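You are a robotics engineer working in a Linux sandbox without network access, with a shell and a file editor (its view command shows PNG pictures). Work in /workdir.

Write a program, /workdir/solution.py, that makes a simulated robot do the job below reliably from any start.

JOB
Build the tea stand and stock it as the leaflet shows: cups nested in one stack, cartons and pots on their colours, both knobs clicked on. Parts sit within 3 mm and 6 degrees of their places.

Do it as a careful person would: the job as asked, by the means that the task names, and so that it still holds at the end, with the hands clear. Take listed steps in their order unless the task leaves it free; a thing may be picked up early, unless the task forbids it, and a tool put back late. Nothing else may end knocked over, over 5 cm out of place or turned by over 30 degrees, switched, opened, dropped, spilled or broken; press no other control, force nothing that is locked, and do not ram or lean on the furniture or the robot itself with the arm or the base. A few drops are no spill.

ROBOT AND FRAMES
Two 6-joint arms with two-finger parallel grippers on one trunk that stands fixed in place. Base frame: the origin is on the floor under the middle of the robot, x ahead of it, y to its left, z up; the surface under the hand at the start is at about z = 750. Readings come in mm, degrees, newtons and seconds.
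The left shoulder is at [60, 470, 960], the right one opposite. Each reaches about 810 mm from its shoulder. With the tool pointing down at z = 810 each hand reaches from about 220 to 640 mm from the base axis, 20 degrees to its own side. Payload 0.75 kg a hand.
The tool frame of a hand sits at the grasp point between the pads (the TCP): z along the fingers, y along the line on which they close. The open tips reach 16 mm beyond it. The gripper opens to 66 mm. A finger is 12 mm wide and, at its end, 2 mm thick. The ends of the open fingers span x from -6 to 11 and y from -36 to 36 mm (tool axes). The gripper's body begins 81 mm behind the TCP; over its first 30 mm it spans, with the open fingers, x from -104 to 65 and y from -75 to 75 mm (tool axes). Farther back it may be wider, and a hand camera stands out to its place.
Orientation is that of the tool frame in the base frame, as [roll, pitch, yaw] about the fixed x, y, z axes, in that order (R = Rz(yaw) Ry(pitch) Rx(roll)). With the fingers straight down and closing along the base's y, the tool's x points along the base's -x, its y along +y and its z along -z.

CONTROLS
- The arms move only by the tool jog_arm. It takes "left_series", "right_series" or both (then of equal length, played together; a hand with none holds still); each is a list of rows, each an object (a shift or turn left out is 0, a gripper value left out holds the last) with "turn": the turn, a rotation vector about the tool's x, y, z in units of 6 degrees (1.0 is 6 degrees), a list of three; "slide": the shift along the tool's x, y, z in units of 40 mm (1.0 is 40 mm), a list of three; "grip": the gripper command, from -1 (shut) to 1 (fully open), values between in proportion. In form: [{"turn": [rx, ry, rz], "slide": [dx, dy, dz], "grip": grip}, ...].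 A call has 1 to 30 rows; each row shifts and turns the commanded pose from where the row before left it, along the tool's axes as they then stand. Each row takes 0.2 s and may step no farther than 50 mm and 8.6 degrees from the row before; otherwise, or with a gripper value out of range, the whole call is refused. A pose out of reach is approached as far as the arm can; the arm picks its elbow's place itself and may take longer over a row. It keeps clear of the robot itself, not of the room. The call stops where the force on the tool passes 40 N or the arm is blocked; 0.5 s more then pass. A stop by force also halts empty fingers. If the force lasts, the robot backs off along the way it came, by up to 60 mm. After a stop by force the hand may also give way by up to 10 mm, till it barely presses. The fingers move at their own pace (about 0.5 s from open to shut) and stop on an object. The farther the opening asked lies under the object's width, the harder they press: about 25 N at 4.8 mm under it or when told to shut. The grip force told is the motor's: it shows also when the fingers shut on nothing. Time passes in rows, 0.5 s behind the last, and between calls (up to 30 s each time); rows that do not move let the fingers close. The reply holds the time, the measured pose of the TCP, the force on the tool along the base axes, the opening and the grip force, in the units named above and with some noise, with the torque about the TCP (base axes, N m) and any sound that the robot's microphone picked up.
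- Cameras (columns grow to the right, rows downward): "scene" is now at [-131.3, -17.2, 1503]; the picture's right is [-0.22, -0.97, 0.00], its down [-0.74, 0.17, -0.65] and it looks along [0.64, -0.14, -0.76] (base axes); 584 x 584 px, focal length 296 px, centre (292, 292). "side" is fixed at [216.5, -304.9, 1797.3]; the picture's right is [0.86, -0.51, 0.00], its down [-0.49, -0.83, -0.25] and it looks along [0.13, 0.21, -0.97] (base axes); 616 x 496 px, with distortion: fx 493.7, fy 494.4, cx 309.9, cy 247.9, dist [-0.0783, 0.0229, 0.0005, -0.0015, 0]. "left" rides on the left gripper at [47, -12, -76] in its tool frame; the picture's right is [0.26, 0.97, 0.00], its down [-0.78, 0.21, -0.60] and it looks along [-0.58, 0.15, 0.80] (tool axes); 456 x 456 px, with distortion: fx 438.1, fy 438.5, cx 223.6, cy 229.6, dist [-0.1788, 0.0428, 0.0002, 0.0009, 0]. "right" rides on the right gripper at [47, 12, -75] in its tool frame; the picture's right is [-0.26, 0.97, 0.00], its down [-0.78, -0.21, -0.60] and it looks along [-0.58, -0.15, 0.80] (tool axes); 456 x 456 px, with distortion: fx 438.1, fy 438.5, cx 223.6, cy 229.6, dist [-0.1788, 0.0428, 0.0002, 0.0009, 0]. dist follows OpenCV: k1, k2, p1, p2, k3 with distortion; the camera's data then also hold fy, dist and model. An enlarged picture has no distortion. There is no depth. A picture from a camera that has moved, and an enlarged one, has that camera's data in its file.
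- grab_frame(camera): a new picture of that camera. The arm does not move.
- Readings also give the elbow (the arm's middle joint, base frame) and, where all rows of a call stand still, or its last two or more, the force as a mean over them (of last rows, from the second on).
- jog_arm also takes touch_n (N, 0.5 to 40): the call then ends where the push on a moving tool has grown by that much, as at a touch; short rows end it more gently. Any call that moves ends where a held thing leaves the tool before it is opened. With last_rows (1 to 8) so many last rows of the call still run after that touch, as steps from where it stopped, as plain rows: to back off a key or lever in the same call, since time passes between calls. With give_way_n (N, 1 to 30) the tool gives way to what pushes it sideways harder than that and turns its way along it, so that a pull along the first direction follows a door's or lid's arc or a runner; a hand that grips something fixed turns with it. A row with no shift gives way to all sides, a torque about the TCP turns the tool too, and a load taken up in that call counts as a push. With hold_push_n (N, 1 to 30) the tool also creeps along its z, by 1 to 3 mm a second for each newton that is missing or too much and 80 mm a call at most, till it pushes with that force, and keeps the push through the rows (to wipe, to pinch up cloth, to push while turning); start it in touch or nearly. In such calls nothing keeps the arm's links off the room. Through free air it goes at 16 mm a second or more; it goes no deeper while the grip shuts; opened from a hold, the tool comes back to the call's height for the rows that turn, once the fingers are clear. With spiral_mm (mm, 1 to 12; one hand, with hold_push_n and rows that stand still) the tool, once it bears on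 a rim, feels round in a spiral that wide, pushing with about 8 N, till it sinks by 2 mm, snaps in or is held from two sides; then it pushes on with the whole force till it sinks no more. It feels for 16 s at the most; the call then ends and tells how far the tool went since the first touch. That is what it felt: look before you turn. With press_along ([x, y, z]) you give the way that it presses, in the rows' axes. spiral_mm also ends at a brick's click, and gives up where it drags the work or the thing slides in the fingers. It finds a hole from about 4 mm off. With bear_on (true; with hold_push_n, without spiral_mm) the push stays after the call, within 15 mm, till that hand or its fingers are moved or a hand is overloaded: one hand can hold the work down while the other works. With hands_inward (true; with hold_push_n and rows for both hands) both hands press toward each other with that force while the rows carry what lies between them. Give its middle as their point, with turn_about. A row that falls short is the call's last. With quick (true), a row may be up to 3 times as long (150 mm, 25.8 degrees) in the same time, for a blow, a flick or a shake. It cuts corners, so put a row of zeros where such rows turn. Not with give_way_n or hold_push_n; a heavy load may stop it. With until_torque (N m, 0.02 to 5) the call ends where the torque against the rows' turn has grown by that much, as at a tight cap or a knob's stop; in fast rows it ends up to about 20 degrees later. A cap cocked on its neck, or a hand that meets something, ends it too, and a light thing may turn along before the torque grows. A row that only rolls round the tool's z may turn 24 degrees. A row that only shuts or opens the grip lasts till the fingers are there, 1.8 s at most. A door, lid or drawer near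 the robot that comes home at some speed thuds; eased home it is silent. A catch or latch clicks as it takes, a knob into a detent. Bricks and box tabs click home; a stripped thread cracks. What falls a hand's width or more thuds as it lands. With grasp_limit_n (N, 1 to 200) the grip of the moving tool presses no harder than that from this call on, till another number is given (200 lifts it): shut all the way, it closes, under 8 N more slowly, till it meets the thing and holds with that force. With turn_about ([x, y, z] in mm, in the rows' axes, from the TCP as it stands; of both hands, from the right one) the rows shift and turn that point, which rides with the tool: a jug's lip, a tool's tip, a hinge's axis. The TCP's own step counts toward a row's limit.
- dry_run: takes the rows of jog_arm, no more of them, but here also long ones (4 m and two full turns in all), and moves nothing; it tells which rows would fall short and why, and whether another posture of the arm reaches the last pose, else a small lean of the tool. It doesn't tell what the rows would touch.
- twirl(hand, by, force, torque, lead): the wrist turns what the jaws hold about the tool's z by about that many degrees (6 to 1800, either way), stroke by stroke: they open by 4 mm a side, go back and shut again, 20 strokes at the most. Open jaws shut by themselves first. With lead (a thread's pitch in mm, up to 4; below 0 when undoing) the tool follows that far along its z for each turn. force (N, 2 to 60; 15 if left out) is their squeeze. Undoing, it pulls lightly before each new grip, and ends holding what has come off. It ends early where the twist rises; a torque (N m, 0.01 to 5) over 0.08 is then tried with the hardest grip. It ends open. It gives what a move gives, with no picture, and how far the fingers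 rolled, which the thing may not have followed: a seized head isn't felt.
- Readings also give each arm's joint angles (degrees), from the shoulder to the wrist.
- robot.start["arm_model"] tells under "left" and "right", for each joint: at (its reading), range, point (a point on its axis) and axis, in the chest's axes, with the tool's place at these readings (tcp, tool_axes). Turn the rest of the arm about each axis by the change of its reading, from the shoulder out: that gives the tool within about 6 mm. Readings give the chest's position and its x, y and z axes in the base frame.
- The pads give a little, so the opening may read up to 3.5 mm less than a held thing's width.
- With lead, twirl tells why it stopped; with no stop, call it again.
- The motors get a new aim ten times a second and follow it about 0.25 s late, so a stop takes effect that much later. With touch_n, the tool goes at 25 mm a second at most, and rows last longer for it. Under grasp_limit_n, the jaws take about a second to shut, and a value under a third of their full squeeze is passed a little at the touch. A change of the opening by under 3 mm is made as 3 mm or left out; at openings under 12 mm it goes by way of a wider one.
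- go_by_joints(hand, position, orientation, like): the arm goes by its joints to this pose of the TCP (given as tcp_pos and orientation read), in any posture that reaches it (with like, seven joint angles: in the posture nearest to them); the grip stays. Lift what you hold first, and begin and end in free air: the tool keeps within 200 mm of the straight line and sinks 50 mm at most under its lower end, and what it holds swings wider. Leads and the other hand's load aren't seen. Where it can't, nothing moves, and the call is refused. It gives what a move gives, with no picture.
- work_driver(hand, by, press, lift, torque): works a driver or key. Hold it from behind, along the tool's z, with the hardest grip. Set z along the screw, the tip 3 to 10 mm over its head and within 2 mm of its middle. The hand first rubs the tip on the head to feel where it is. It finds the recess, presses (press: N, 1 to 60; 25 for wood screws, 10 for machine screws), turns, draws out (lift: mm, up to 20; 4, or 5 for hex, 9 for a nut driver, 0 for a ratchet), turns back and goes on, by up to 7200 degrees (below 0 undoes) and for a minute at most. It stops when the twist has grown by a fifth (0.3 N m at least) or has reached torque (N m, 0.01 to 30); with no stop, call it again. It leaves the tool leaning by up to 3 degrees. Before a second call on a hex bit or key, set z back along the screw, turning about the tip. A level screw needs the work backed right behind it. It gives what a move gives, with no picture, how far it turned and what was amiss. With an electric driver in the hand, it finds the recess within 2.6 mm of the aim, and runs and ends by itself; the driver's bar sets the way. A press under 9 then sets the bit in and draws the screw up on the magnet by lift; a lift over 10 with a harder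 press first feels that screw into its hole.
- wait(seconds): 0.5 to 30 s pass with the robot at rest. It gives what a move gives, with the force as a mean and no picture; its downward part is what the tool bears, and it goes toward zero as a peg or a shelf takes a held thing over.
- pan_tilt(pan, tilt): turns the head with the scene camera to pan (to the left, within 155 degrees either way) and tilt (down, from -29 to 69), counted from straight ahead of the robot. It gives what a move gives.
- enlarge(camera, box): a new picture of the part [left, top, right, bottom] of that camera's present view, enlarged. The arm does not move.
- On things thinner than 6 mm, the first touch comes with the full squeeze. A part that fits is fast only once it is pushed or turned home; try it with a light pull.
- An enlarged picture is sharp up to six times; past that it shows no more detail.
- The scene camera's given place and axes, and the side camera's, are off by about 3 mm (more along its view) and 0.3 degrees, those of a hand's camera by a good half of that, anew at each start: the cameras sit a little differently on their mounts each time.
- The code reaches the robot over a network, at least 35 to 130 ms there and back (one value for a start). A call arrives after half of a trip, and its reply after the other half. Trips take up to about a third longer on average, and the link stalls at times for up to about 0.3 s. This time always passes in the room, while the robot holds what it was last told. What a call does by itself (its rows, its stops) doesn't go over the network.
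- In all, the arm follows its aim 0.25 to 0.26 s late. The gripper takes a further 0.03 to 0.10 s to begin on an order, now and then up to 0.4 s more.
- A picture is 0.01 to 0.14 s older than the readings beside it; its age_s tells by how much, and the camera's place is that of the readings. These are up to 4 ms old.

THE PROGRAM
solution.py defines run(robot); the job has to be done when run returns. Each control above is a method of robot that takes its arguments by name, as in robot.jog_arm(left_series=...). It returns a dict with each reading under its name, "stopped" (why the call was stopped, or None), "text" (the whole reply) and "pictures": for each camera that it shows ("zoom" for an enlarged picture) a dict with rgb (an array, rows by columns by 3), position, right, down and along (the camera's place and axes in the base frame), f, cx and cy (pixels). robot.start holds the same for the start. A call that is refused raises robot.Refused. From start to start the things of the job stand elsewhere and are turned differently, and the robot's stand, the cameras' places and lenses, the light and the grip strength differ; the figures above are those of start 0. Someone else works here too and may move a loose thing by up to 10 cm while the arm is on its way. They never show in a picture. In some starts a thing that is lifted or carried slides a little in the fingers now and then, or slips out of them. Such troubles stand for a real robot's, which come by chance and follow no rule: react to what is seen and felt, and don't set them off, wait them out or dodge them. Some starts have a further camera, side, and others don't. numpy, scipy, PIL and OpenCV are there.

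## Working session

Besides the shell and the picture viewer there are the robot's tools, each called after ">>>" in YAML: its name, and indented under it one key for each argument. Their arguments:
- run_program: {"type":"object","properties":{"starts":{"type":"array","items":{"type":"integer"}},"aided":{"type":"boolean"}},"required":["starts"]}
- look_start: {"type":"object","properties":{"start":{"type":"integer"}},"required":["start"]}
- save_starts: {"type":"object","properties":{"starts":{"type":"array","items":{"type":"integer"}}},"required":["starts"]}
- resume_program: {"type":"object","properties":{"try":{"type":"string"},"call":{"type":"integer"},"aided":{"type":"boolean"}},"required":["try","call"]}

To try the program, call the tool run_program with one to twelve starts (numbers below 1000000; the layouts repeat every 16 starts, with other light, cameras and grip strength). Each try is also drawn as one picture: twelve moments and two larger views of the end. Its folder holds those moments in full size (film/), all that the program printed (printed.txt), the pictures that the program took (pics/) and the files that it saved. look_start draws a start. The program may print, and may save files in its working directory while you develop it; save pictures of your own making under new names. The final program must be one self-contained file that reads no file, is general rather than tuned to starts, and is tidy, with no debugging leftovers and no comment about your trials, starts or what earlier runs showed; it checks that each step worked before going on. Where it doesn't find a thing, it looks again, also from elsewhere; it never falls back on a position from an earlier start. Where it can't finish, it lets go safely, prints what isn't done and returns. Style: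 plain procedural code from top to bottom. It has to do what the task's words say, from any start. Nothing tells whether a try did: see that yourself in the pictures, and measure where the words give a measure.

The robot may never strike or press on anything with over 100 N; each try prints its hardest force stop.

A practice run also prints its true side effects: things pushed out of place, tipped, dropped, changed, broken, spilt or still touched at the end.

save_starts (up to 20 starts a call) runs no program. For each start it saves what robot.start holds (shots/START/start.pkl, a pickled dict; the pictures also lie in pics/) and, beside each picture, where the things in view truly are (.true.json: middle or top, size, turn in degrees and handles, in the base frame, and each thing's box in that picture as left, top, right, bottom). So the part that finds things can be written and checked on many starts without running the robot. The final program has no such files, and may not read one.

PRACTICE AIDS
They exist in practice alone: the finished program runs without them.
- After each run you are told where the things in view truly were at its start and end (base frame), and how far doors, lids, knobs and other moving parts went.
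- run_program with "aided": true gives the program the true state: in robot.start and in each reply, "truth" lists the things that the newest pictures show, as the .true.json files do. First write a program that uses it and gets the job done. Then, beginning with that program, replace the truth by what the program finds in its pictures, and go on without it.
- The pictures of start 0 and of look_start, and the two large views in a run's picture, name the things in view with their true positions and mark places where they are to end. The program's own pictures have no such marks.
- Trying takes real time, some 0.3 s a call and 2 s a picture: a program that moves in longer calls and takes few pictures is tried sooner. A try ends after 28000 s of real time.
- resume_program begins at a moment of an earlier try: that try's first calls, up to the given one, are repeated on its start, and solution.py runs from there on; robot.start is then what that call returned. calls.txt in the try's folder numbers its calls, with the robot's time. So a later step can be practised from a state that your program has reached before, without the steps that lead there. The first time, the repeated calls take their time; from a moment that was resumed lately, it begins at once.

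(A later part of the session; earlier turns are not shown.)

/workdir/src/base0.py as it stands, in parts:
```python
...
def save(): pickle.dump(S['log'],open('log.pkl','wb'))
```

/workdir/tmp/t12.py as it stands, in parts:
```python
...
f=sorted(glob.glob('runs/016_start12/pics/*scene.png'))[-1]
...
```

```bash
cd /workdir; cat src/60_plan.py src/70_handle.py src/80_job.py src/wrap.py
```

```text
# ---------------------------------------------------------------- grasps
# A spot is where the middle of the pads lies on a thing: x, y, z, the turn and the roll of the line on which the
# fingers close, the width that they meet, and how little that hold is liked.

def spots_of(kind):
    if kind == "wall":
        return [(x, 0, 42, 0, 0, 6, (x / 70) ** 2) for x in (0, -22, 22, -68, 68, -95, 95)]
    if kind == "divider":
        return [(x, 0, z, 0, 0, 6, (x / 70) ** 2 + cost) for x in (0, -16, 16, -32, 32, -45, 45) for z, cost in ((50, 0), (57, 0.5))]
    if kind == "panel":
        places = ((0, 118), (12, 116), (23, 98), (34, 78), (44, 58))
        return [(side * x, 0, z, 0, 0, 6, (x / 70) ** 2) for x, z in places for side in (1, -1) if x or side > 0]
    if kind == "rail":
        return [(x, 0, z, 0, roll, 24 * np.cos(np.radians(roll)) + 10 * abs(np.sin(np.radians(roll))), (x / 60) ** 2 + (roll / 25) ** 2)
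                for x in (0, -25, 25, -50, 50, -75, 75, -100, 100) for roll, z in ((0, 9), (-22, 6), (22, 6), (-34, 6), (34, 6))]
    if kind in CARTONS:
        spots = [(0, y, z, 90, 0, 56, abs(y) / 15 + cost) for y in (0, -4, 4) for z, cost in ((63, 0), (69, 0.3), (73, 1))]
        return spots + [(x, 0, 63, 0, 0, 22, (x / 30) ** 2) for x in (0, -14, 14)]
    if kind in POTS:
        return [(0, 0, 56, 0, 0, 34, 0), (0, 0, 63, 0, 0, 34, 0.4)]
    return [(0, 0, 53, 0, 0, 59, 0)] if kind == "cup" else [(0, 0, 11, 0, 0, 20, 0)]


def grasps_of(kind):
    """All poses of the tool, in a thing's axes, that hold it with the palm clear of it."""
    body = SHAPES[kind]
    if "grasps" not in body:
        body["grasps"] = []
        palms = np.vstack([skin(arm["palm"]["shape"])[::3] for arm in ARMS.values()])
        for (x, y, z, yaw, roll, width, cost), lean in itertools.product(spots_of(kind), np.arange(-67.5, 68, 7.5)):
            T = flat(x, y, z, yaw) @ pose(rotation=turn((roll, 0, 0)) @ turn((0, lean + 180, 0))) @ pose(-PAD)
            if distance_to(body, np.eye(4), apply(T, palms)).min() > 8:
                body["grasps"].append(dict(T=T, width=width, opening=min(width + 18, 66), cost=cost + 0.6 * (lean / 60) ** 2))
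    return body["grasps"]


def twins(thing, T):
    """The poses in which a thing looks the same as in T."""
    return np.array([T @ flat(0, 0, 0, yaw) for yaw in range(0, 360, 15 if thing["shape"]["round"] else 180)])


# ---------------------------------------------------------------- choosing arms and grasps
# A site is one end of a transfer for one arm: it knows the tool's poses for each grasp and each twin of the thing's pose.

def entry_height(thing, T, land):
    """How far above its place a thing is clear of all that stands near."""
    return 10 - min(height_over(land, apply(T, skin(thing["shape"])))[2], 0)


def site(arm, thing, T, land, grasps, taking):
    places = twins(thing, T)
    poses = places[None] @ np.array([grasp["T"] for grasp in grasps])[:, None]
    above = poses.copy()
    above[..., 2, 3] += HOVER.get(thing["kind"], 30) if taking else entry_height(thing, T, land)
    q = joints_for(arm, poses)
    bounds = strain(arm, q) + strain(arm, joints_for(arm, above)) + 0.2 * (q[..., 3] / 150) ** 2 + 0.2 * (q[..., 5] / 150) ** 2
    return dict(arm=arm, land=land, grasps=grasps, places=places, poses=poses, q=q, bounds=bounds, taking=taking, rated={})


def rate(end, index):
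    """The cost of a grasp at a site, with the room that it leaves, and the twin pose for which that holds."""
    if index not in end["rated"]:
        grasp, best = end["grasps"][index], (np.inf, None)
        fingers = finger_points(grasp["opening"] if end["taking"] else min(grasp["width"] + RELEASE, 66))
        for twin in np.argsort(end["bounds"][index]):
            if end["bounds"][index, twin] >= best[0]:
                break
            finger_room = room(end["land"], apply(end["poses"][index, twin], fingers))
            arm_room = room(end["land"], arm_points(end["arm"], end["q"][index, twin])) if finger_room > 1 else 0
            if arm_room > 4:
                cost = end["bounds"][index, twin] + 3 / finger_room + 12 / arm_room - 15 / MARGINS[-1]
                best = min(best, (cost, end["places"][twin]), key=lambda item: item[0])
        end["rated"][index] = best
    return end["rated"][index]


def best_grasps(ends, count=1, limit=np.inf):
    """The best grasps that serve at all these sites, as (cost, index) pairs."""
    grasps = ends[0]["grasps"]
    bounds = np.array([grasp["cost"] for grasp in grasps]) + sum(end["bounds"].min(1) for end in ends)
    found = []
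    for index in np.argsort(bounds):
        if bounds[index] >= (found[-1][0] if len(found) == count else limit):
            break
        cost = grasps[index]["cost"]
        for end in ends:
            cost = cost + rate(end, index)[0] if cost < limit else np.inf
        if cost < limit:
            found = sorted(found + [(cost, index)])[:count]
    return found


def transfer(cost, source, target, index):
    return dict(cost=cost, arm=source["arm"], grasp=source["grasps"][index], start=rate(source, index)[1], end=rate(target, index)[1])


def free_places(thing, land):
    """Poses on the tray or the table in which a thing would stand well apart from all others."""
    tray, places = where(THINGS["tray"]), []
    foot = skin(thing["shape"])[skin(thing["shape"])[:, 2] < 12]
    for x, y, yaw in itertools.product(range(-540, 541, 45), range(-160, 121, 40), (0,) if thing["shape"]["round"] else range(0, 180, 30)):
        local = flat(x, y, 0 if abs(x) < 372 else TABLE_Z - TRAY_Z, yaw)
        points = apply(local, foot)
        if abs(points[:, 0]).max() < 600 and points[:, 1].min() > -205 and height_over(land, apply(tray, points))[-1] > -1:
            places.append(tray @ local)
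    return places


def plan_relay(thing, sources, targets, land):
    """The first of two transfers, by way of a free place, or None."""
    firsts, seconds = ([(end, best_grasps([end], 14)) for end in ends] for ends in (sources, targets))
    found = []
    for T in free_places(thing, land):
        halves = [[(end, [index for _, index in good], np.array([cost for cost, _ in good]),
                    site(end["arm"], thing, T, land, [end["grasps"][index] for _, index in good], not end["taking"]))
                   for end, good in ends if good] for ends in (firsts, seconds)]
        if all(halves):
            found.append((sum(min((costs + stop["bounds"].min(1)).min() for _, _, costs, stop in half) for half in halves), halves))
    best = dict(cost=np.inf)
    for bound, halves in sorted(found, key=lambda item: item[0])[:40]:
        if bound < best["cost"]:
            first, second = (min(((cost + rate(stop, k)[0], end, indices[k], rate(stop, k)[1]) for end, indices, costs, stop in half
                                  for k, cost in enumerate(costs)), key=lambda item: item[0]) for half in halves)
            if first[0] + second[0] < best["cost"]:
                _, end, index, place = first
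                best = dict(cost=first[0] + second[0], arm=end["arm"], grasp=end["grasps"][index], start=rate(end, index)[1], end=place)
    return best if "arm" in best else None


def sites_for(thing, goal):
    land, grasps = relief(without=thing), grasps_of(thing["kind"])
    return land, *([site(arm, thing, T, land, grasps, T is not goal) for arm in ARMS.values()] for T in (where(thing), goal))


def plan_direct(sources, targets):
    found = [transfer(cost, *ends, index) for ends in zip(sources, targets) for cost, index in best_grasps(ends)]
    return min(found, key=lambda plan: plan["cost"], default=None)


# ---------------------------------------------------------------- fine moves

def look(arm, points):
    """Corrects what is believed, from the hand's own camera and from enlarged views of the points by the other two."""
    cameras = ["scene"] + ([other(arm)["name"]] if other(arm)["resting"] else [])
    return observe([take(camera, points) for camera in cameras] + [take(arm["name"])])


def surroundings(thing, T, margin=25):
    low, high = thing["shape"]["low"] - margin, thing["shape"]["high"] + margin
    return around(T, *zip(low, high))


def align(arm, goal, tolerance=0.6):
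    """Turns the tool as in the goal and brings it over the goal, at its present height."""
    for _ in range(3):
        tool = where(arm["tool"])
        if norm(difference(tool, goal)[3:]) < tolerance:
            break
        jog(arm, [corrected_aim(arm, shifted(goal, (tool[2, 3] - goal[2, 3]) * UP))], 15)


def slack(arm):
    """How far the tool is above its aim: some millimetres when it has come down freely, and more where it presses."""
    return arm["reading"][2, 3] - arm["aim"][2, 3]


def descend(arm, point, target, share=0.55, least=1.0, steer=True, press=5.0):
    """Lowers a point of the tool to a target in ever smaller steps. Returns False where it comes to bear on something.

    The joints' friction is steady only while they keep turning one way, so the tool never rises on its way."""
    last, free = np.zeros(3), np.inf
    for _ in range(40):
        before = apply(where(arm["tool"]), point)
        error = target - before
        if error[2] > -0.25:
            return True
        shift = 0.4 * error + 0.5 * (error - last) if steer else np.zeros(3)
        shift[2] = max(error[2], min(-least, share * error[2])) - max(-slack(arm), 0)
        last = error
        if jog(arm, [shifted(arm["aim"], shift)], 12):
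            return False
        if apply(where(arm["tool"]), point)[2] - before[2] < min(0.6 * shift[2], -0.3):
            free = slack(arm)
        if slack(arm) > min(free, FREE_SLACK) + press:
            return False
    return False


def rise(arm, height):
    """Lifts the tool straight up by about that much, or as far as the arm reaches."""
    goal = shifted(where(arm["tool"]), height * UP)
    for _ in range(3):
        lack = goal[2, 3] - where(arm["tool"])[2, 3]
        if lack < 3:
            break
        target = tool_at(arm, raised(arm, arm["q"], lack))
        aim = corrected_aim(arm, target)
        jog(arm, [shifted(aim, max(slack(arm) + 9, 0) * UP)], 14)


def relax(arm):
    """Takes the push out of the arm, so that the hand does not jump as it lets go."""
    offset = arm["aim"][:3, 3] - arm["reading"][:3, 3]
    jog(arm, [shifted(arm["aim"], np.clip(offset, (-1.5, -1.5, -2), (1.5, 1.5, 6)) - offset)])


# ---------------------------------------------------------------- taking hold and letting go

def holds(arm):
    return arm["held"] is not None and arm["opening"] > arm["grasp"]["width"] - (9 if arm["grasp"]["width"] > 12 else 4.2)


def attach(arm, thing, grasp):
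    """Lets a thing ride with the hand that has shut on it, squared up between the pads."""
    T = inverse(where(arm["tool"])) @ where(thing)
    nominal = inverse(grasp["T"])
    pad = apply(inverse(T), PAD)
    if not thing["shape"]["round"]:
        R = turn(np.degrees(np.cross(T[:3, :3] @ nominal[1, :3], (0, 1, 0)))) @ T[:3, :3]
        T = pose(PAD - R @ pad, R)
    T[1, 3] -= apply(T, apply(grasp["T"], PAD))[1]
    put(arm["grip"], where(arm["tool"]), arm["tool"], (0.8, 0.25, 0.8, 0.5, 1.0, 0.5))
    put(thing, where(arm["tool"]) @ T, arm["grip"], np.full(6, 0.05))
    arm.update(held=thing, grasp=grasp)


def let_go(arm, carrier):
    thing = arm["held"]
    relax(arm)
    put(thing, where(thing), carrier, (0.8, 0.8, 0.8, 1, 1, 0.5))
    arm["held"] = None
    set_opening(arm, arm["grasp"]["width"] + RELEASE)


def pick(arm, thing, plan):
    """Takes a thing from where it stands. Returns whether the hand holds it."""
    grasp = plan["grasp"]
    hold = inverse(where(thing)) @ plan["start"] @ grasp["T"]
    arm["resting"] = False
    set_opening(arm, grasp["opening"])
    if not travel(arm, shifted(where(thing) @ hold, HOVER.get(thing["kind"], 30) * UP)):
        return False
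    loosen(thing, (1, 1, 0.1, 0.1, 0.1, 0.1 if thing["shape"]["round"] else 1))
    if agreement(look(arm, surroundings(thing, where(thing))), thing)[0] < 0.4:
        return False
    goal = where(thing) @ hold
    align(arm, goal, 1.0)
    if not descend(arm, PAD, apply(goal, PAD), least=2.0):
        return False
    look(arm, surroundings(thing, where(thing)))
    set_opening(arm, 0, grasp_limit_n=SQUEEZE.get(thing["kind"], 200))
    attach(arm, thing, grasp)
    rise(arm, 25)
    return holds(arm)


def hand_pose(arm, T):
    """The pose of the tool that brings what it holds to T."""
    return T @ inverse(where(arm["held"])) @ where(arm["tool"])


def lower_held(arm, T, height, foot=(0, 0, 0), **options):
    """Lowers what the hand holds till a point of it is that high above where it would be in T."""
    point = apply(inverse(where(arm["tool"])) @ where(arm["held"]), foot)
    return descend(arm, point, apply(T, foot) + height * UP, **options)


def look_held(arm, T):
    loosen(arm["grip"], (0.5, 0.1, 0.5, 0.2, 0.7, 0.2))
    return look(arm, surroundings(arm["held"], T))


# ---------------------------------------------------------------- the job

def tray_point(arm, point):
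    """A point in the tray's axes, with x counted toward this arm's side."""
    return apply(where(THINGS["tray"]), np.multiply(point, (-arm["side"], 1, 1)))


def go_and_see(arm, eye, target):
    T = viewpoint(arm, eye, target)
    arm["resting"] = False
    if T is None or not travel(arm, T):
        return []
    view = take(arm["name"])
    return [frozen(view)] if observe([view]) else []


def rest(arm):
    """Takes a hand aside, to where its camera sees the stand."""
    if not arm["resting"]:
        set_opening(arm, 66)
        go_and_see(arm, tray_point(arm, (470, -150, 330)), apply(where(THINGS["base"]), (0, 0, 50)))
        arm["resting"] = True


def survey():
    """Finds all parts, and the errors of both arms. Returns whether the kit was found."""
    STATE["floor"] = TRAY_Z + 160
    for arm in ARMS.values():
        travel(arm, tool_pose((300, arm["side"] * 520, 1080), -UP, (-1, 0, 0)))
    views = [frozen(view) for view in find_kit()]
    if not views:
        return False
    for arm in ARMS.values():
        for eye, target in SURVEY_LOOKS:
            views += go_and_see(arm, tray_point(arm, eye), tray_point(arm, target))
        rest(arm)
    for view in views:
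        explain(view)
    for kinds in 2 * (("cup",), CARTONS, POTS, ("knob",)):
        for thing in THINGS.values():
            if thing["kind"] in kinds and not thing["known"]:
                find(thing, views)
    STATE["floor"] = TABLE_Z
    return True


def set_up(robot):
    start = robot.start
    STATE.update(robot=robot, wide=start["pictures"])
    STATE["scene"] = frame(np.eye(4), frame(stated_pose(start["pictures"]["scene"])), (3, 3, 5, 0.3, 0.3, 0.3))
    for hand in ("left", "right"):
        set_up_arm(start, hand)
    note_reply(start)
    set_up_things()


# ======================================== development only
import pickle,time,os,glob
np.set_printoptions(precision=2,suppress=True,linewidth=200)
DEV=dict(n=0,calls=0,log=None,pics=True)
def L(*a):
    if DEV['log'] is None: DEV['log']=open('log.txt','w')
    print('[%d t%.0f c%.0f]'%(DEV['calls'],STATE.get('reply',{}).get('time_s',0),time.process_time()),*a,file=DEV['log'],flush=True)
class Counting:
    def __init__(s,r): s.r=r; s.start=r.start; s.Refused=r.Refused
    def __getattr__(s,k):
        f=getattr(s.r,k)
        def g(**kw):
            DEV['calls']+=1
            return f(**kw)
        return g
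def draw(view,groups):
    im=view['rgb'].astype(np.float32); gain=230/np.percentile(im[::4,::4],98)
    im=(255*np.clip(im*gain/255,0,1)**.85).astype(np.uint8)
    for g in groups:
        if g['view'] is view:
            for p,ok in zip(g['pixels'],g['good']):
                cv2.circle(im,tuple(np.round((p-.5)*16).astype(int).tolist()),14,(0,255,0) if ok else (255,0,255),-1,cv2.LINE_AA,4)
    return cv2.resize(im,(520,520),interpolation=cv2.INTER_AREA) if im.shape[0]>520 else cv2.copyMakeBorder(im,0,520-im.shape[0],0,520-im.shape[1],0)
def rel(t,to=None):
    D=inverse(where(THINGS['base']) if to is None else to)@where(t); return np.r_[D[:3,3],turn_vector(D[:3,:3])]
_observe=observe
def observe(views,things=None):
    if DEV.get('in'): return _observe(views,things)
    DEV['in']=True
    before={h:where(a['tool']) for h,a in ARMS.items()}; held={h:inverse(before[h])@where(a['held']) for h,a in ARMS.items() if a['held']}
    try: G=_observe(views,things)
    finally: DEV['in']=False
    DEV['n']+=1
    if DEV['pics']: cv2.imwrite('v%03d.jpg'%DEV['n'],np.hstack([draw(v,G) for v in views])[...,::-1])
    h=views[-1]['camera']; txt=''
    if h in ARMS:
        txt='corr %s'%difference(before[h],where(ARMS[h]['tool']))
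        if h in held: txt+=' slip %s %s'%(difference(held[h],inverse(where(ARMS[h]['tool']))@where(ARMS[h]['held'])),[agreement(G,ARMS[h]['held'],v)[1] for v in views])
    L('look',DEV['n'],' '.join('%s %.2f'%(v['camera'][0],agreement(G,view=v)[0]) for v in views),txt)
    return G
_jog=jog
def jog(arm,aims,stride=30.0,**o):
    a=arm['aim']; b=where(arm['tool']); r=_jog(arm,aims,stride,**o); T=where(arm['tool'])
    if DEV.get('jogs',True) or r:
        L('  jog',arm['name'][0],len(aims),'d',(aims[-1][:3,3]-a[:3,3]).round(1),'mv',(T[:3,3]-b[:3,3]).round(1),'off',(arm['reading'][:3,3]-arm['aim'][:3,3]).round(1),'F',np.round(STATE['reply'][arm['name']+'_contact_force']),'w',arm['opening'],r or '',rel(arm['held'],DEV['goal']) if arm['held'] and DEV.get('goal') is not None else '')
    return r
def checkpoint(tag):
    r=STATE.pop('robot'); sh={k:b.pop('skin',None) for k,b in SHAPES.items()}
    pickle.dump((STATE,FRAMES,ARMS,THINGS,DEV['calls']),open('cp_%s.pkl'%tag,'wb')); STATE['robot']=r
    for k,b in SHAPES.items():
        if sh[k] is not None: b['skin']=sh[k]
    L('checkpoint',tag)
def resume(robot):
    "state saved at the moment that robot.start shows, or False"
    t=robot.start['time_s']
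    if t<1: return False
    best=None
    for f in glob.glob('/workdir/runs/*/cp_*.pkl'):
        if f.split('/')[-2]==RESUME[0] and f.endswith('cp_%s.pkl'%RESUME[1]): best=f
    S,F,A,T,calls=pickle.load(open(best,'rb'))
    STATE.update(S); FRAMES[:]=F; ARMS.update(A); THINGS.update(T); DEV['calls']=calls
    for th in THINGS.values(): th['shape']=SHAPES[th['kind']]
    STATE['robot']=robot
    return True
def describe(p):
    G=p['grasp']['T']
    return '%s cost %.1f at %s along %s'%(p['arm']['name'],p['cost'],apply(G,PAD).round(),(p['start']@G)[:3,2])
```

```bash
cd /workdir; cat src/e6.py src/e7.py tmp/t_plan.py dev.py; ls runs | tail -20; ls shots
```

```text
RESUME=None
def run(robot):
    robot=Counting(robot)
    set_up(robot); survey(); L([n for n,t in THINGS.items() if not t['known']])
    note_reply(robot.wait(seconds=.5)); checkpoint('survey')
    B=where(THINGS['base'])
    for name,T in (('far wall',flat(0,42,18)),('near wall',flat(0,-42,18))):
        thing=THINGS[name]; goal=where(THINGS['base'])@T
        land,S,E=sites_for(thing,goal); plan=plan_direct(S,E); arm=plan['arm']; L(name,describe(plan))
        place=inverse(where(THINGS['base']))@plan['end']; DEV['goal']=None
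        ok=pick(arm,thing,plan); L('picked',ok,arm['opening'])
        G=lambda: where(THINGS['base'])@place
        travel(arm,hand_pose(arm,shifted(G(),25*UP)))
        DEV['goal']=G()
        look_held(arm,G()); align(arm,hand_pose(arm,G()),.3); look_held(arm,G()); DEV['goal']=G()
        lower_held(arm,G(),13,share=.4,least=.6); look_held(arm,G()); DEV['goal']=G()
        note_reply(robot.wait(seconds=.5)); checkpoint(name[0]+'wall')
        r=lower_held(arm,G(),0,share=.1,least=.7); L('lowered',r); look_held(arm,G())
        L('held at',rel(thing,G()))
        let_go(arm,THINGS['base']); look(arm,surroundings(thing,G())); L('at',rel(thing,G())); rise(arm,40)
        break
RESUME=('018_start0','fwall')
def wiggle(arm,radius,s):
    c=shifted(arm['aim'],(slack(arm)-s)*UP)
    a=np.arange(1,13)*np.pi/4
    jog(arm,[shifted(c,radius*min(1,k/2+.5)*np.array([np.cos(x),np.sin(x),0])) for k,x in enumerate(a)]+[c])
def run(robot):
    robot=Counting(robot); resume(robot); DEV['jogs']=False
    arm=ARMS['right']; thing=arm['held']; place=flat(0,42,18,180)
    G=lambda: where(THINGS['base'])@place
    B0=where(THINGS['base'])
    S=lambda t: L(t,rel(thing,G()),'off',(arm['reading'][:3,3]-arm['aim'][:3,3]).round(1),STATE['reply']['right_contact_force'])
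    for mode,off,yaw in (('w',(1.2,0,0),0),('w',(-1,1,0),.3),('w',(0,-1.2,0),-.4),('t',(1.2,0,0),0),('t',(-1,1,0),.5),('t',(0,-1.2,0),-.5)):
        g=lambda: shifted(G(),off)@flat(0,0,0,yaw)
        if mode=='w':
            align(arm,hand_pose(arm,g()),.3); look_held(arm,G())
            r=lower_held(arm,g(),5.5,share=.4,least=.7,press=2); S('touch %s'%r)
            for radius in (3,4,5):
                if rel(thing,G())[2]<5: break
                wiggle(arm,radius,1); S(' wiggled')
        else:
            toward=np.sign(-G()[0,1]); foot=np.array([0,3*toward,0])
            tilted=lambda f: g()@pose((0,0,0))@pose((2*f,0,0),turn((-12*toward*f,0,0))@turn((0,-1.2*f,0)))@pose(-foot*f)
            align(arm,hand_pose(arm,tilted(1)),.7); look_held(arm,G())
            r=lower_held(arm,tilted(1),6,share=.5,least=1.5,press=3); S('touch %s'%r)
            push=G()[:3,:3]@(-5,5*toward,0)
            c=shifted(arm['aim'],(slack(arm)-3)*UP); jog(arm,[c,shifted(c,push)],2); S(' pushed'); look_held(arm,G()); S(' seen')
            pivot=pose(apply(where(thing),foot)); spin=turn_vector(G()[:3,:3]@where(thing)[:3,:3].T)
            A=arm['aim']; bias=A[:3,3]-arm['reading'][:3,3]
            jog(arm,[shifted(pivot@pose(rotation=turn(spin*f))@inverse(pivot)@shifted(A,-bias),bias*(1,1,1)-f*push*.4-f*3*UP) for f in np.linspace(.1,1,10)]); S(' upright')
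        r=lower_held(arm,G(),0,share=.5,least=2,steer=False,press=6); look_held(arm,G()); S('END %s %s'%(mode,r)); L('base',difference(B0,where(THINGS['base'])))
        relax(arm); rise(arm,24)
exec(open('/workdir/dev.py').read())
import json
def world(k):
    start=pickle.load(open('shots/%d/start.pkl'%k,'rb'))
    STATE.clear(); STATE['covariance']=np.zeros((0,0)); FRAMES.clear(); ARMS.clear(); THINGS.clear()
    for h in ('left','right'): set_up_arm(start,h)
    note_reply(start); set_up_things(); STATE['floor']=TABLE_Z
    d=json.load(open(glob.glob('shots/%d/pics/*scene.true.json'%k)[0]))['things']
    rail=[x for x in d if 'rail' in x['name']][0]
    tray=flat(*rail['centre'][:2],755,rail['yaw'])@pose((0,-103,0)); THINGS['tray'].update(T=tray,known=True)
    def st(n,T): THINGS[n].update(T=inverse(tray)@T,known=True)
    for n,_,h in PARTS:
        if h is not None: st(n,tray@h)
    b=[x for x in d if 'base' in x['name']][0]; st('base',flat(*b['centre'][:2],755,b['yaw']))
    for i,x in enumerate([x for x in d if 'cup' in x['name']]): st('cup %d'%(i+1),flat(*(np.array(x['centre'])-[0,0,31])))
    for n,x in zip(CARTONS,[x for x in d if 'carton' in x['name']]): st(n+' carton',flat(*(np.array(x['centre'])-[0,0,39]),x['yaw']+90))
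    for n,p in (('white pot',(277,-138.5)),('black pot',(215.8,-148.8)),('knob 1',(-195.8,71)),('knob 2',(-236,110))):
        T=tray@flat(*p,0)
        if height_over(relief(),apply(T,skin(THINGS[n]['shape'])))[0]>-1: st(n,T)
def goals():
    B=where(THINGS['base']); s=1 if B[0,1]>0 else -1
    L=[('rail',None),('far wall',flat(0,42*s,18)),('near wall',flat(0,-42*s,18)),('first divider',flat(-45*s,0,29.5,90)),('second divider',flat(45*s,0,29.5,90))]
    L+=[(c+' carton',flat(POCKET_X[c],0,18,90)) for c in CARTONS[::s]]+[(c+' pot',flat(POCKET_X[c],0,18)) for c in POTS[::s]]
    L+=[('cup %d'%(i+1),flat(-90,0,18+8*i)) for i in range(5)]
    L+=[('first panel',flat(-135*s,0,29.5,90)),('second panel',flat(135*s,0,29.5,90)),('rail',flat(0,0,164.5)),('knob 1',flat(135*s,0,174.5)),('knob 2',flat(-135*s,0,174.5))]
    return [(n,None if T is None else B@T) for n,T in L]
def desc(p):
    G=p['grasp']['T']; z=G[:3,2]
    return '%s%.1f@%s/%d'%(p['arm']['name'][0],p['cost'],','.join('%d'%round(v) for v in apply(G,PAD)[[0,2]]),np.degrees(np.arccos(-z[2])).round())
if __name__=='__main__':
  for k in map(int,sys.argv[1:]):
    world(k); t0=time.process_time(); out=[]
    for n,goal in goals():
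        th=THINGS[n]
        if not th['known']: continue
        park=goal is None
        if park: goal=where(THINGS['base'])@flat(0,0,164.5)
        land,S,T=sites_for(th,goal)
        p=None if park else plan_direct(S,T); txt=n.replace(' ','')[:7]+':'
        if p is None or p['cost']>6:
            if p: txt+='(%.0f)'%p['cost']
            r=plan_relay(th,S,T,land) if th['kind'] not in('wall','divider','panel') else None
            if r and (p is None or r['cost']+2<p['cost']):
                th['T']=inverse(where(th['on']))@r['end']; txt+='R'+desc(r)+str(th['T'][:2,3].round().astype(int))
                if park: out.append(txt); continue
                land,S,T=sites_for(th,goal); p=plan_direct(S,T)
            elif p is None: txt+='NONE'+str([[round(c,1) for c,_ in best_grasps([e])] for e in S+T]).replace('np.float64','')
        if p: txt+=desc(p)
        out.append(txt)
        if not park: th['T']=inverse(where(th['on']))@goal
    print(k,round(time.process_time()-t0),' '.join(out),flush=True)
import glob,pickle,time,sys,os
for _f in sorted(glob.glob('/workdir/src/[0-9]*.py')):
    exec(compile(open(_f).read(),_f,'exec'))
from PIL import Image
np.set_printoptions(precision=2,suppress=True,linewidth=170)
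def draw(view,groups,s=1.5,gain=None):
    im=view['rgb'].astype(float); gain=gain or 230/np.percentile(im,98)
    im=cv2.resize((255*np.clip(im*gain/255,0,1)**.85).astype(np.uint8),None,fx=s,fy=s,interpolation=cv2.INTER_CUBIC)
    for g in groups:
        if g['view'] is view:
            for p,ok in zip(g['pixels'],g.get('good',np.ones(len(g['pixels']),bool))):
                cv2.circle(im,tuple(np.round((p*s-.5)*16).astype(int).tolist()),18,(0,255,0) if ok else (255,0,255),-1,cv2.LINE_AA,4)
    return im
def sheet(ims,f,cols=3):
    h=max(i.shape[0] for i in ims);w=max(i.shape[1] for i in ims)
    W=np.zeros((h*((len(ims)+cols-1)//cols),w*cols,3),np.uint8)
    for k,i in enumerate(ims): W[k//cols*h:k//cols*h+i.shape[0],k%cols*w:k%cols*w+i.shape[1]]=i
    Image.fromarray(W).save(f)
def edge_report(G,shp,minn=6,thr=0.12):
    "per-edge triangulated offsets in the shape's frame"
    acc={}
    for g in G:
        if g['thing']['shape'] is not shp: continue
        _,J=locate(g,[g['thing']]); Jn=np.einsum('ni,nij->nj',g['across'],J)[:,:3]
        for j,p,e,m,ok in zip(Jn,g['points'],g['edges'],g['miss'],g['good']):
            acc.setdefault(e if e<500 else (500,int(p[2]//12)),[]).append((j,p,m,ok))
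    for e,l in sorted(acc.items(),key=lambda a:str(a[0])):
        if len(l)<minn: continue
        J=np.array([a[0] for a in l]);p=np.array([a[1] for a in l]);m=np.array([a[2] for a in l]);ok=np.mean([a[3] for a in l])
        if isinstance(e,tuple):
            r=unit(p*[1,1,0]); print('  sil z',e[1]*12+6,len(l),'dr',np.median(m/(J*r).sum(1)).round(2)); continue
        allp=shp['points'][shp['edges']==e]; t=shp['tangents'][shp['edges']==e]; c=allp.mean(0)
        ring=abs(t.mean(0)).max()<.5
        A=np.c_[(J*unit((p-c)*[1,1,0])).sum(1),J[:,2],J[:,0],J[:,1]] if ring else J
        x=np.zeros(A.shape[1])
        for _ in range(8):
            w=1/(1+((m-A@x)/.6)**2)**2; H=(A.T*w)@A+np.eye(len(x))*(np.array([1,1,8,8]) if ring else 1.5); x=np.linalg.solve(H,A.T@(w*m))
        if abs(x).max()>thr: print('  ring' if ring else '  line',c.round(1),norm(allp[0]-c).round(1) if ring else t[0].round(1),len(l),round(ok,2),x)
def plot(series,f,w=1300,h=150):
    "series: list of (title, x, [y...])"
    ims=[]
    for title,x,ys in series:
        im=np.full((h,w,3),255,np.uint8); x=np.array(x,float); lo=min(np.min(y) for y in ys); hi=max(np.max(y) for y in ys)+1e-9
        for y,c in zip(ys,[(0,0,0),(220,0,0),(0,140,0),(0,0,220),(200,120,0),(160,0,160)]):
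            p=np.c_[10+(x-x.min())/(np.ptp(x)+1e-9)*(w-20),h-6-(np.array(y)-lo)/(hi-lo)*(h-24)]
            cv2.polylines(im,[np.round(p*16).astype(np.int32)],False,c,1,cv2.LINE_AA,4)
        cv2.putText(im,'%s  y %.2f..%.2f  x %.0f..%.0f'%(title,lo,hi,x.min(),x.max()),(4,13),0,.45,(0,0,0),1,cv2.LINE_AA); im[-1]=128; ims.append(im)
    Image.fromarray(np.vstack(ims)).save(f)
def load_state(f):
    S,F,A,T,*rest=pickle.load(open(f,'rb'))
    STATE.clear(); STATE.update(S); FRAMES[:]=F; ARMS.clear(); ARMS.update(A); THINGS.clear(); THINGS.update(T)
    for t in THINGS.values(): t['shape']=SHAPES[t['kind']]
    return rest
015_start1
015_start2
015_start3
015_start4
015_start5
015_start6
015_start7
016_start10
016_start11
016_start12
016_start13
016_start14
016_start15
016_start8
016_start9
017_start0
017_start12
018_start0
019_start0
020_start0
0
1
10
11
12
13
14
15
2
3
4
5
6
7
8
9
```

View /workdir/start0/pics/000_scene.png

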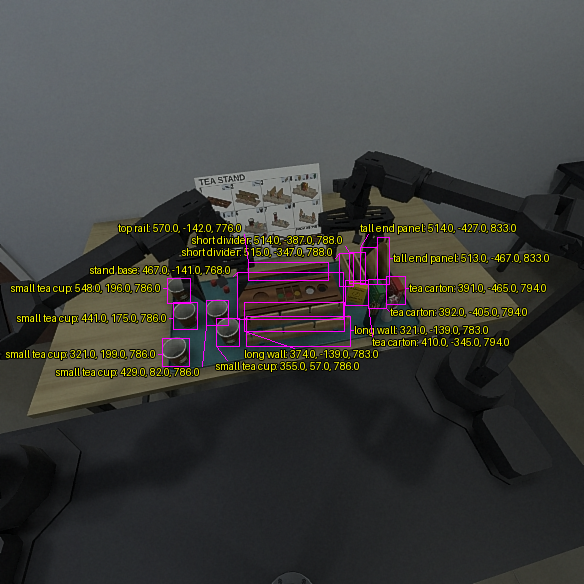

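```bash
cd /workdir; ls pics tmp | head -150; ls runs/001*/pics | head -30; cat runs/018_start0/log.txt | tail -70
```

```text
pics:

tmp:
C.pkl
R.pkl
a.png
a3.py
a4.py
a5.py
all.png
b.png
dev_old.py
e2.pkl
rect.py
sc0.pkl
t1.py
t12.py
t2.py
t3.py
t4.py
t4b.py
t5.py
t_col.py
t_col2.py
t_ev.py
t_find.py
t_find2.py
t_find3.py
t_plan.py
[20 t41 c10] look 6 r 0.96 corr [-0.98  0.33  1.6  -0.54 -1.51  2.19]
[21 t43 c11]   jog r 1 d [-6.9 -3.7  4.3] mv [-4.5 -0.3  1.5] off [-0.1  0.4 -2.5] F [-4. -0. -4.] w 66.0  
[22 t47 c11]   jog r 15 d [-107.2  124.   -54.8] mv [-107.7  127.7  -54. ] off [ 2.   1.7 -0.7] F [5. 8. 2.] w 66.0  
[23 t47 c11] look 7 r 0.93 corr [ 0.27 -2.22 -1.55 -0.47 -0.2   0.13]
[24 t49 c12]   jog r 1 d [ 0.3  3.6 -2.1] mv [ 0.5 -0.4 -0.2] off [ 0.7 -2.5  0.8] F [-3. -7. -3.] w 66.0  
[25 t54 c12]   jog r 21 d [ 159.7 -219.1   64.6] mv [ 159.9 -219.7   61.5] off [ 0.1 -0.1 -1.6] F [-8.  3. -4.] w 66.0  
[26 t54 c12] look 8 r 0.94 corr [ 1.41 -0.2  -0.05 -0.02  0.02 -0.02]
[28 t61 c13]   jog r 13 d [-77.9 -89.  -52. ] mv [-77.9 -88.6 -56.4] off [ 1.2  0.2 -4.3] F [ 7. -4.  1.] w 66.0  
[29 t61 c13] look 9 r 0.92 corr [ 0.39 -1.41 -0.78  0.09 -0.09  0.13]
[29 t61 c28] []
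[30 t77 c28] checkpoint survey
[30 t77 c28] far wall right cost 0.2 at [ 0.  0. 42.] along [ 0.01  0.   -1.  ]
[32 t79 c29]   jog r 2 d [ 0.3 -0.8 27.7] mv [ 0.4  0.5 28.3] off [ 0.2  0.5 -4.6] F [-1.  2. -5.] w 24.2  
[33 t85 c29]   jog r 25 d [  44.9  396.2 -165.7] mv [  43.3  395.5 -156.3] off [-1.4 -3.7  1.4] F [-7. -8. -1.] w 24.2  
[34 t86 c29]   jog r 2 d [ -0.6  -0.4 -60. ] mv [  4.3   4.7 -54.3] off [3.4 1.1 7.1] F [1. 1. 3.] w 24.2  
[37 t86 c31] look 10 s 0.94 l 0.89 r 0.88 corr [-0.47 -0.84  0.53 -0.01  0.1  -0.09]
[38 t89 c31]   jog r 1 d [ -2.2  -0.2 -23.6] mv [  1.3  -0.1 -22.2] off [ 5.  -0.2  7. ] F [1. 0. 4.] w 24.2  
[39 t90 c31]   jog r 1 d [ -2.1  -0.  -11.4] mv [ -3.    0.3 -12. ] off [ 4.1 -0.   6.4] F [ 1. -0.  3.] w 24.2  
[40 t91 c31]   jog r 1 d [ 1.2 -0.3 -4.8] mv [-1.4 -1.2 -6.6] off [ 1.5 -1.   4.6] F [-3. -4.  2.] w 24.2  
[41 t92 c31]   jog r 1 d [ 1.  1. -2.] mv [-0.  -0.1 -3.2] off [ 0.5 -2.1  3.4] F [-6. -6.  3.] w 24.2  
[44 t92 c33] look 11 s 0.93 l 0.90 r 0.87 corr [ 0.36  0.24  0.52 -0.04  0.   -0.  ]
[46 t96 c33]   jog r 1 d [ 0.   0.2 38.1] mv [-2.5 -2.3 24.6] off [-0.2 -4.7 -9.9] F [ 0. -1. -6.] w 5.1  
[46 t96 c33] picked True 5.1
[47 t97 c33]   jog r 2 d [ 0.2 -4.4 41.1] mv [-2.9 -3.4 38.9] off [ -3.2  -3.5 -12.1] F [-2. -1. -7.] w 5.1  
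[49 t106 c33]   jog r 20 d [136.1  -0.9  -0.2] mv [140.3   2.8  13.9] off [0.4 1.6 1.3] F [-8. -6. -0.] w 5.1  
[50 t107 c33]   jog r 1 d [ -0.3  -0.2 -30. ] mv [  0.5   0.4 -25.5] off [1.1 2.1 5.8] F [1. 1. 2.] w 5.1  
[53 t107 c36] look 12 s 0.96 l 0.91 r 0.91 corr [ 1.2  -2.16  0.84 -0.05  0.11 -0.05] slip [-0.32 -0.43  0.75 -0.37 -0.13  0.51] [117, 53, 53]
[54 t110 c36]   jog r 1 d [ 0.3 -1.1  0.1] mv [-3.4 -0.5 -4.5] off [-1.8  1.1  0.2] F [-15.  -9.  -0.] w 5.1  [ 0.29  4.   28.17  0.59  0.52  0.01]
[55 t111 c36]   jog r 1 d [ 3.7 -0.6 -0.1] mv [ 5.5  0.1 -0.8] off [-0.1  1.9 -0.6] F [3. 3. 1.] w 5.1  [ 1.13 -2.15 27.36 -0.18 -0.2  -0.38]
[56 t112 c36]   jog r 1 d [-1.8 -0.8  0. ] mv [-1.4 -0.8  0.1] off [ 0.3  1.9 -0.6] F [0. 2. 1.] w 5.1  [ 0.11 -0.37 27.44  0.3   0.03 -0.09]
[59 t112 c38] look 13 s 0.96 l 0.92 r 0.89 corr [-0.04 -0.15  0.13 -0.05  0.01 -0.04] slip [-0.06  0.11 -0.44  0.04 -0.02 -0.04] [88, 71, 54]
[60 t114 c38]   jog r 1 d [-0.5  1.5 -6.2] mv [ 0.8  2.3 -0.9] off [2.  1.3 4.5] F [2. 2. 3.] w 5.1  [ 0.95 -1.56 25.79 -0.11 -0.32 -0.09]
[61 t115 c38]   jog r 1 d [-1.1 -1.7 -5.1] mv [-1.1 -1.1 -5.7] off [2.  1.9 3.9] F [2. 2. 2.] w 5.1  [-0.15 -0.52 20.1  -0.11 -0.31 -0.11]
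[62 t116 c38]   jog r 1 d [ 0.3  0.6 -2.8] mv [-0.1  0.1 -3.2] off [1.6 1.4 3.6] F [-1. -1.  2.] w 5.1  [-0.13 -0.36 16.9  -0.01 -0.21 -0.11]
[63 t117 c38]   jog r 1 d [-0.1  0.  -1.6] mv [-0.1 -0.1 -1.8] off [1.5 1.2 3.3] F [-3. -1.  2.] w 5.1  [-0.22 -0.28 15.11 -0.01 -0.21 -0.11]
[64 t117 c38]   jog r 1 d [-0.1  0.1 -0.8] mv [ 0.3  0.1 -0.7] off [1.9 1.2 3.5] F [3. 2. 2.] w 5.1  [-0.12 -0.67 14.41 -0.11 -0.21 -0.11]
[65 t118 c38]   jog r 1 d [-0.5  0.  -0.6] mv [ 0.2  0.1 -0.3] off [2.6 1.3 3.8] F [2. 1. 2.] w 5.1  [ 0.07 -0.88 14.13 -0.11 -0.31 -0.11]
[66 t119 c38]   jog r 1 d [-0.5 -0.1 -0.6] mv [-0.1  0.  -0.2] off [2.9 1.4 4.2] F [2. 1. 2.] w 5.1  [-0.02 -0.79 13.92 -0.11 -0.21 -0.11]
[67 t120 c38]   jog r 1 d [-0.3  0.1 -0.6] mv [-0.4 -0.5 -1.9] off [2.8 0.8 2.9] F [2. 2. 2.] w 5.1  [-0.52 -0.41 12.02 -0.11 -0.21 -0.12]
[70 t120 c40] look 14 s 0.96 l 0.91 r 0.85 corr [ 0.36 -0.19  0.01 -0.05  0.    0.  ] slip [ 0.15  0.29  0.13  0.29  0.06 -0.05] [257, 113, 56]
[71 t123 c40] checkpoint fwall
[72 t124 c40]   jog r 1 d [ 0.4  0.  -1.1] mv [-0.1 -0.  -0.1] off [1.9 0.8 3.1] F [-4. -4.  1.] w 5.1  [-0.02  0.56 11.26  0.23 -0.15 -0.17]
[73 t124 c40]   jog r 1 d [ 0.3  0.  -1.1] mv [-0.3 -0.3 -2.1] off [1.3 0.5 2.1] F [-7. -5.  1.] w 5.1  [-0.42  1.    9.15  0.42 -0.04 -0.17]
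[74 t125 c40]   jog r 1 d [ 0.6  0.4 -0.9] mv [-0.1 -0.1 -1.3] off [0.6 0.1 1.8] F [-13. -10.   2.] w 5.1  [-0.6   1.17  7.85  0.52  0.07 -0.18]
[75 t126 c40]   jog r 1 d [ 0.6  0.3 -0.8] mv [ 0. -0.  0.] off [-0.  -0.2  2.5] F [-12.  -9.   2.] w 5.1  [-0.61  1.17  7.85  0.52  0.07 -0.18]
[76 t127 c40]   jog r 1 d [ 0.5  0.2 -0.8] mv [ 0.8  0.6 -1.6] off [0.3 0.1 1.7] F [-14. -10.   1.] w 5.1  [-0.08  0.36  6.25  0.52  0.17 -0.18]
[77 t127 c40]   jog r 1 d [-0.3 -0.2 -0.7] mv [ 0.  -0.  -0.1] off [0.6 0.3 2.3] F [-8. -6.  2.] w 5.1  [-0.08  0.36  6.15  0.52  0.17 -0.18]
[78 t128 c40]   jog r 1 d [ 0.1  0.  -0.7] mv [ 0.1  0.1 -0.3] off [0.5 0.4 2.7] F [-8. -6.  3.] w 5.1  [ 0.02  0.25  5.86  0.52  0.17 -0.18]
[79 t129 c40]   jog r 1 d [ 0.  -0.1 -0.7] mv [ 0.5  0.3 -0.1] off [1.  0.8 3.3] F [-0. -1.  4.] w 5.1  [ 0.41 -0.43  5.78  0.33  0.06 -0.18]
[80 t130 c40]   jog r 1 d [-0.5 -0.4 -0.7] mv [ 0.1  0.1 -0.1] off [1.6 1.2 3.9] F [1. 0. 4.] w 5.1  [ 0.51 -0.53  5.68  0.33  0.06 -0.18]
[81 t130 c40]   jog r 1 d [-0.3 -0.3 -0.7] mv [ 0.   0.1 -0.2] off [1.9 1.6 4.4] F [-0.  1.  5.] w 5.1  [ 0.61 -0.53  5.48  0.33  0.06 -0.18]
[82 t131 c40]   jog r 1 d [-0.2 -0.3 -0.7] mv [-0.1 -0.  -1.4] off [2.  1.9 3.7] F [3. 2. 4.] w 5.1  [ 0.69 -0.53  4.1   0.23 -0.04 -0.08]
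[83 t132 c40]   jog r 1 d [-0.2 -0.3 -0.7] mv [ 0.  -0.  -0.1] off [2.2 2.2 4.3] F [1. 2. 5.] w 5.1  [ 0.69 -0.54  4.    0.23 -0.04 -0.08]
[84 t133 c40]   jog r 1 d [-0.2 -0.3 -0.7] mv [ 0.  -0.  -0.1] off [2.4 2.5 4.9] F [8. 7. 8.] w 5.1  [ 0.69 -0.55  3.9   0.23 -0.04 -0.08]
[85 t133 c40]   jog r 1 d [-0.2 -0.3 -0.7] mv [0.1 0.1 0. ] off [2.8 2.8 5.6] F [9. 6. 8.] w 5.1  [ 0.79 -0.74  3.91  0.13 -0.04 -0.08]
[86 t134 c40]   jog r 1 d [-0.4 -0.4 -0.7] mv [-0.2 -0.   0. ] off [3.  3.2 6.3] F [9. 8. 7.] w 5.1  [ 0.96 -0.72  3.94 -0.06 -0.25 -0.08]
[87 t135 c40]   jog r 1 d [-0.3 -0.5 -0.7] mv [ 0. -0.  0.] off [3.2 3.6 7. ] F [10.  7.  9.] w 5.1  [ 0.95 -0.72  3.94 -0.06 -0.25 -0.08]
[88 t136 c40]   jog r 1 d [-0.3 -0.4 -0.7] mv [ 0.  -0.  -0.1] off [3.5 4.  7.6] F [8. 7. 9.] w 5.1  [ 1.04 -0.82  3.85 -0.16 -0.35 -0.09]
[89 t136 c40]   jog r 1 d [-0.4 -0.4 -0.7] mv [0.  0.1 0. ] off [3.9 4.6 8.3] F [8. 6. 8.] w 5.1  [ 1.13 -0.82  3.86 -0.15 -0.35 -0.09]
[90 t137 c40]   jog r 1 d [-0.3 -0.5 -0.7] mv [-1.   0.3 -3.6] off [3.3 5.4 5.4] F [4. 4. 3.] w 5.1  [ 1.52  0.16  0.27 -0.15 -0.45 -0.09]
[91 t138 c40]   jog r 1 d [ 0.5 -0.8 -0.3] mv [ 0. -0.  0.] off [2.7 6.2 5.7] F [2. 3. 4.] w 5.1  [ 1.51  0.16  0.28 -0.15 -0.45 -0.09]
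[92 t139 c40]   jog r 1 d [ 0.1 -0.6 -0.3] mv [ 0.  -0.  -0.1] off [2.7 6.8 5.9] F [11.  9.  7.] w 5.1  [ 1.59  0.15  0.19 -0.15 -0.55  0.  ]
[92 t139 c40] lowered True
[95 t139 c42] look 15 s 0.96 l 0.89 r 0.83 corr [ 0.29 -0.4   0.34 -0.02  0.01 -0.02] slip [-0.26 -0.06 -0.18 -0.09  0.4  -0.02] [163, 43, 45]
[95 t139 c42] held at [-0.36 -0.32 -0.31 -0.34 -0.07 -0.01]
[96 t142 c42]   jog r 1 d [1.9 3.4 3.9] mv [-0.9  1.7  0.2] off [0.6 3.2 2.2] F [-12.  -8.   1.] w 5.1  [ 1.33  0.89 -0.13  0.04  0.06  0.01]
[100 t143 c44] look 16 s 0.95 l 0.88 r 0.85 corr [-0.13 -0.14 -0.12  0.   -0.04 -0.02]
[100 t143 c44] at [-0.51  0.05 -0.25 -0.27  0.05 -0.08]
[101 t146 c44]   jog r 1 d [ 1.8 -0.3 51.6] mv [-2.7 -2.3 34.1] off [ -3.3   0.2 -15.4] F [-1.  0. -6.] w 16.1  
[102 t147 c44]   jog r 1 d [ 1.2 -0.4  6.4] mv [ 0.5 -0.2  5.4] off [ -4.    0.4 -16.4] F [ 1.  1. -5.] w 16.1  ls: cannot access 'runs/001*/pics': No such file or directory
```

```bash
cd /workdir; ls runs; for d in runs/*; do echo $d $(ls $d | wc -l) $(ls $d/pics 2>/dev/null | wc -l); done | head -12; df -h /workdir | tail -1; ls runs/018_start0 runs/018_start0/pics
```

```text
002_start0
003_start0
004_start0
005_start0
005_start14
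005_start3
005_start9
006_start12
007_start0
007_start21
008_start0
009_start0
010_start0
011_start0
012_start0
012_start22
013_start0
014_start0
014_start22
015_start0
015_start1
015_start2
015_start3
015_start4
015_start5
015_start6
015_start7
016_start10
016_start11
016_start12
016_start13
016_start14
016_start15
016_start8
016_start9
017_start0
017_start12
018_start0
019_start0
020_start0
runs/002_start0 6 30
runs/003_start0 6 10
runs/004_start0 7 84
runs/005_start0 7 126
runs/005_start14 7 126
runs/005_start3 7 126
runs/005_start9 7 126
runs/006_start12 1 8
runs/007_start0 7 8
runs/007_start21 7 8
runs/008_start0 7 8
runs/009_start0 7 8
/dev/vda        252G  2.1G   80G   3% /
runs/018_start0:
calls.txt
cp_fwall.pkl
cp_survey.pkl
film
film.png
log.txt
pics
printed.txt
solution.py
v001.jpg
v002.jpg
v003.jpg
v004.jpg
v005.jpg
v006.jpg
v007.jpg
v008.jpg
v009.jpg
v010.jpg
v011.jpg
v012.jpg
v013.jpg
v014.jpg
v015.jpg
v016.jpg

runs/018_start0/pics:
000_left.json
000_left.png
000_right.json
000_right.png
000_scene.json
000_scene.png
000_side.json
000_side.png
005_scene.json
005_scene.png
006_zoom.json
006_zoom.png
007_zoom.json
007_zoom.png
008_zoom.json
008_zoom.png
011_left.json
011_left.png
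014_left.json
014_left.png
018_left.json
018_left.png
022_left.json
022_left.png
024_right.json
024_right.png
028_right.json
028_right.png
032_right.json
032_right.png
037_right.json
037_right.png
045_zoom.json
045_zoom.png
046_zoom.json
046_zoom.png
047_right.json
047_right.png
053_zoom.json
053_zoom.png
054_zoom.json
054_zoom.png
055_right.json
055_right.png
064_zoom.json
064_zoom.png
065_zoom.json
065_zoom.png
066_right.json
066_right.png
071_zoom.json
071_zoom.png
072_zoom.json
072_zoom.png
073_right.json
073_right.png
083_zoom.json
083_zoom.png
084_zoom.json
084_zoom.png
085_right.json
085_right.png
111_zoom.json
111_zoom.png
112_zoom.json
112_zoom.png
113_right.json
113_right.png
116_zoom.json
116_zoom.png
117_zoom.json
117_zoom.png
118_right.json
118_right.png
```

```bash
cd /workdir; python -c "
from PIL import Image
import glob
fs=sorted(glob.glob('runs/002_start0/pics/*.png'))
print([(f.split('/')[-1],Image.open(f).size) for f in fs])
fs=sorted(glob.glob('runs/003_start0/pics/*.png'))
print([(f.split('/')[-1],Image.open(f).size) for f in fs])
"
```

```text
[('000_left.png', (456, 456)), ('000_right.png', (456, 456)), ('000_scene.png', (584, 584)), ('000_side.png', (616, 496)), ('002_scene.png', (584, 584)), ('003_zoom.png', (584, 584)), ('004_zoom.png', (584, 584)), ('005_zoom.png', (584, 584)), ('006_zoom.png', (584, 584)), ('007_zoom.png', (584, 584)), ('008_zoom.png', (584, 584)), ('009_zoom.png', (584, 584)), ('010_zoom.png', (584, 584)), ('011_zoom.png', (616, 500)), ('012_zoom.png', (616, 500))]
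[('000_left.png', (456, 456)), ('000_right.png', (456, 456)), ('000_scene.png', (584, 584)), ('000_side.png', (616, 496)), ('073_right.png', (456, 456))]
```

```bash
cd /workdir; python -c "
from PIL import Image
import glob
ims=[Image.open('runs/002_start0/pics/%03d_zoom.png'%k).resize((400,400)) for k in range(3,11)]
W=Image.new('RGB',(1600,800))
for i,m in enumerate(ims): W.paste(m,(i%4*400,i//4*400))
W.save('tmp/a.png')
"
```

```text
(no output)
```

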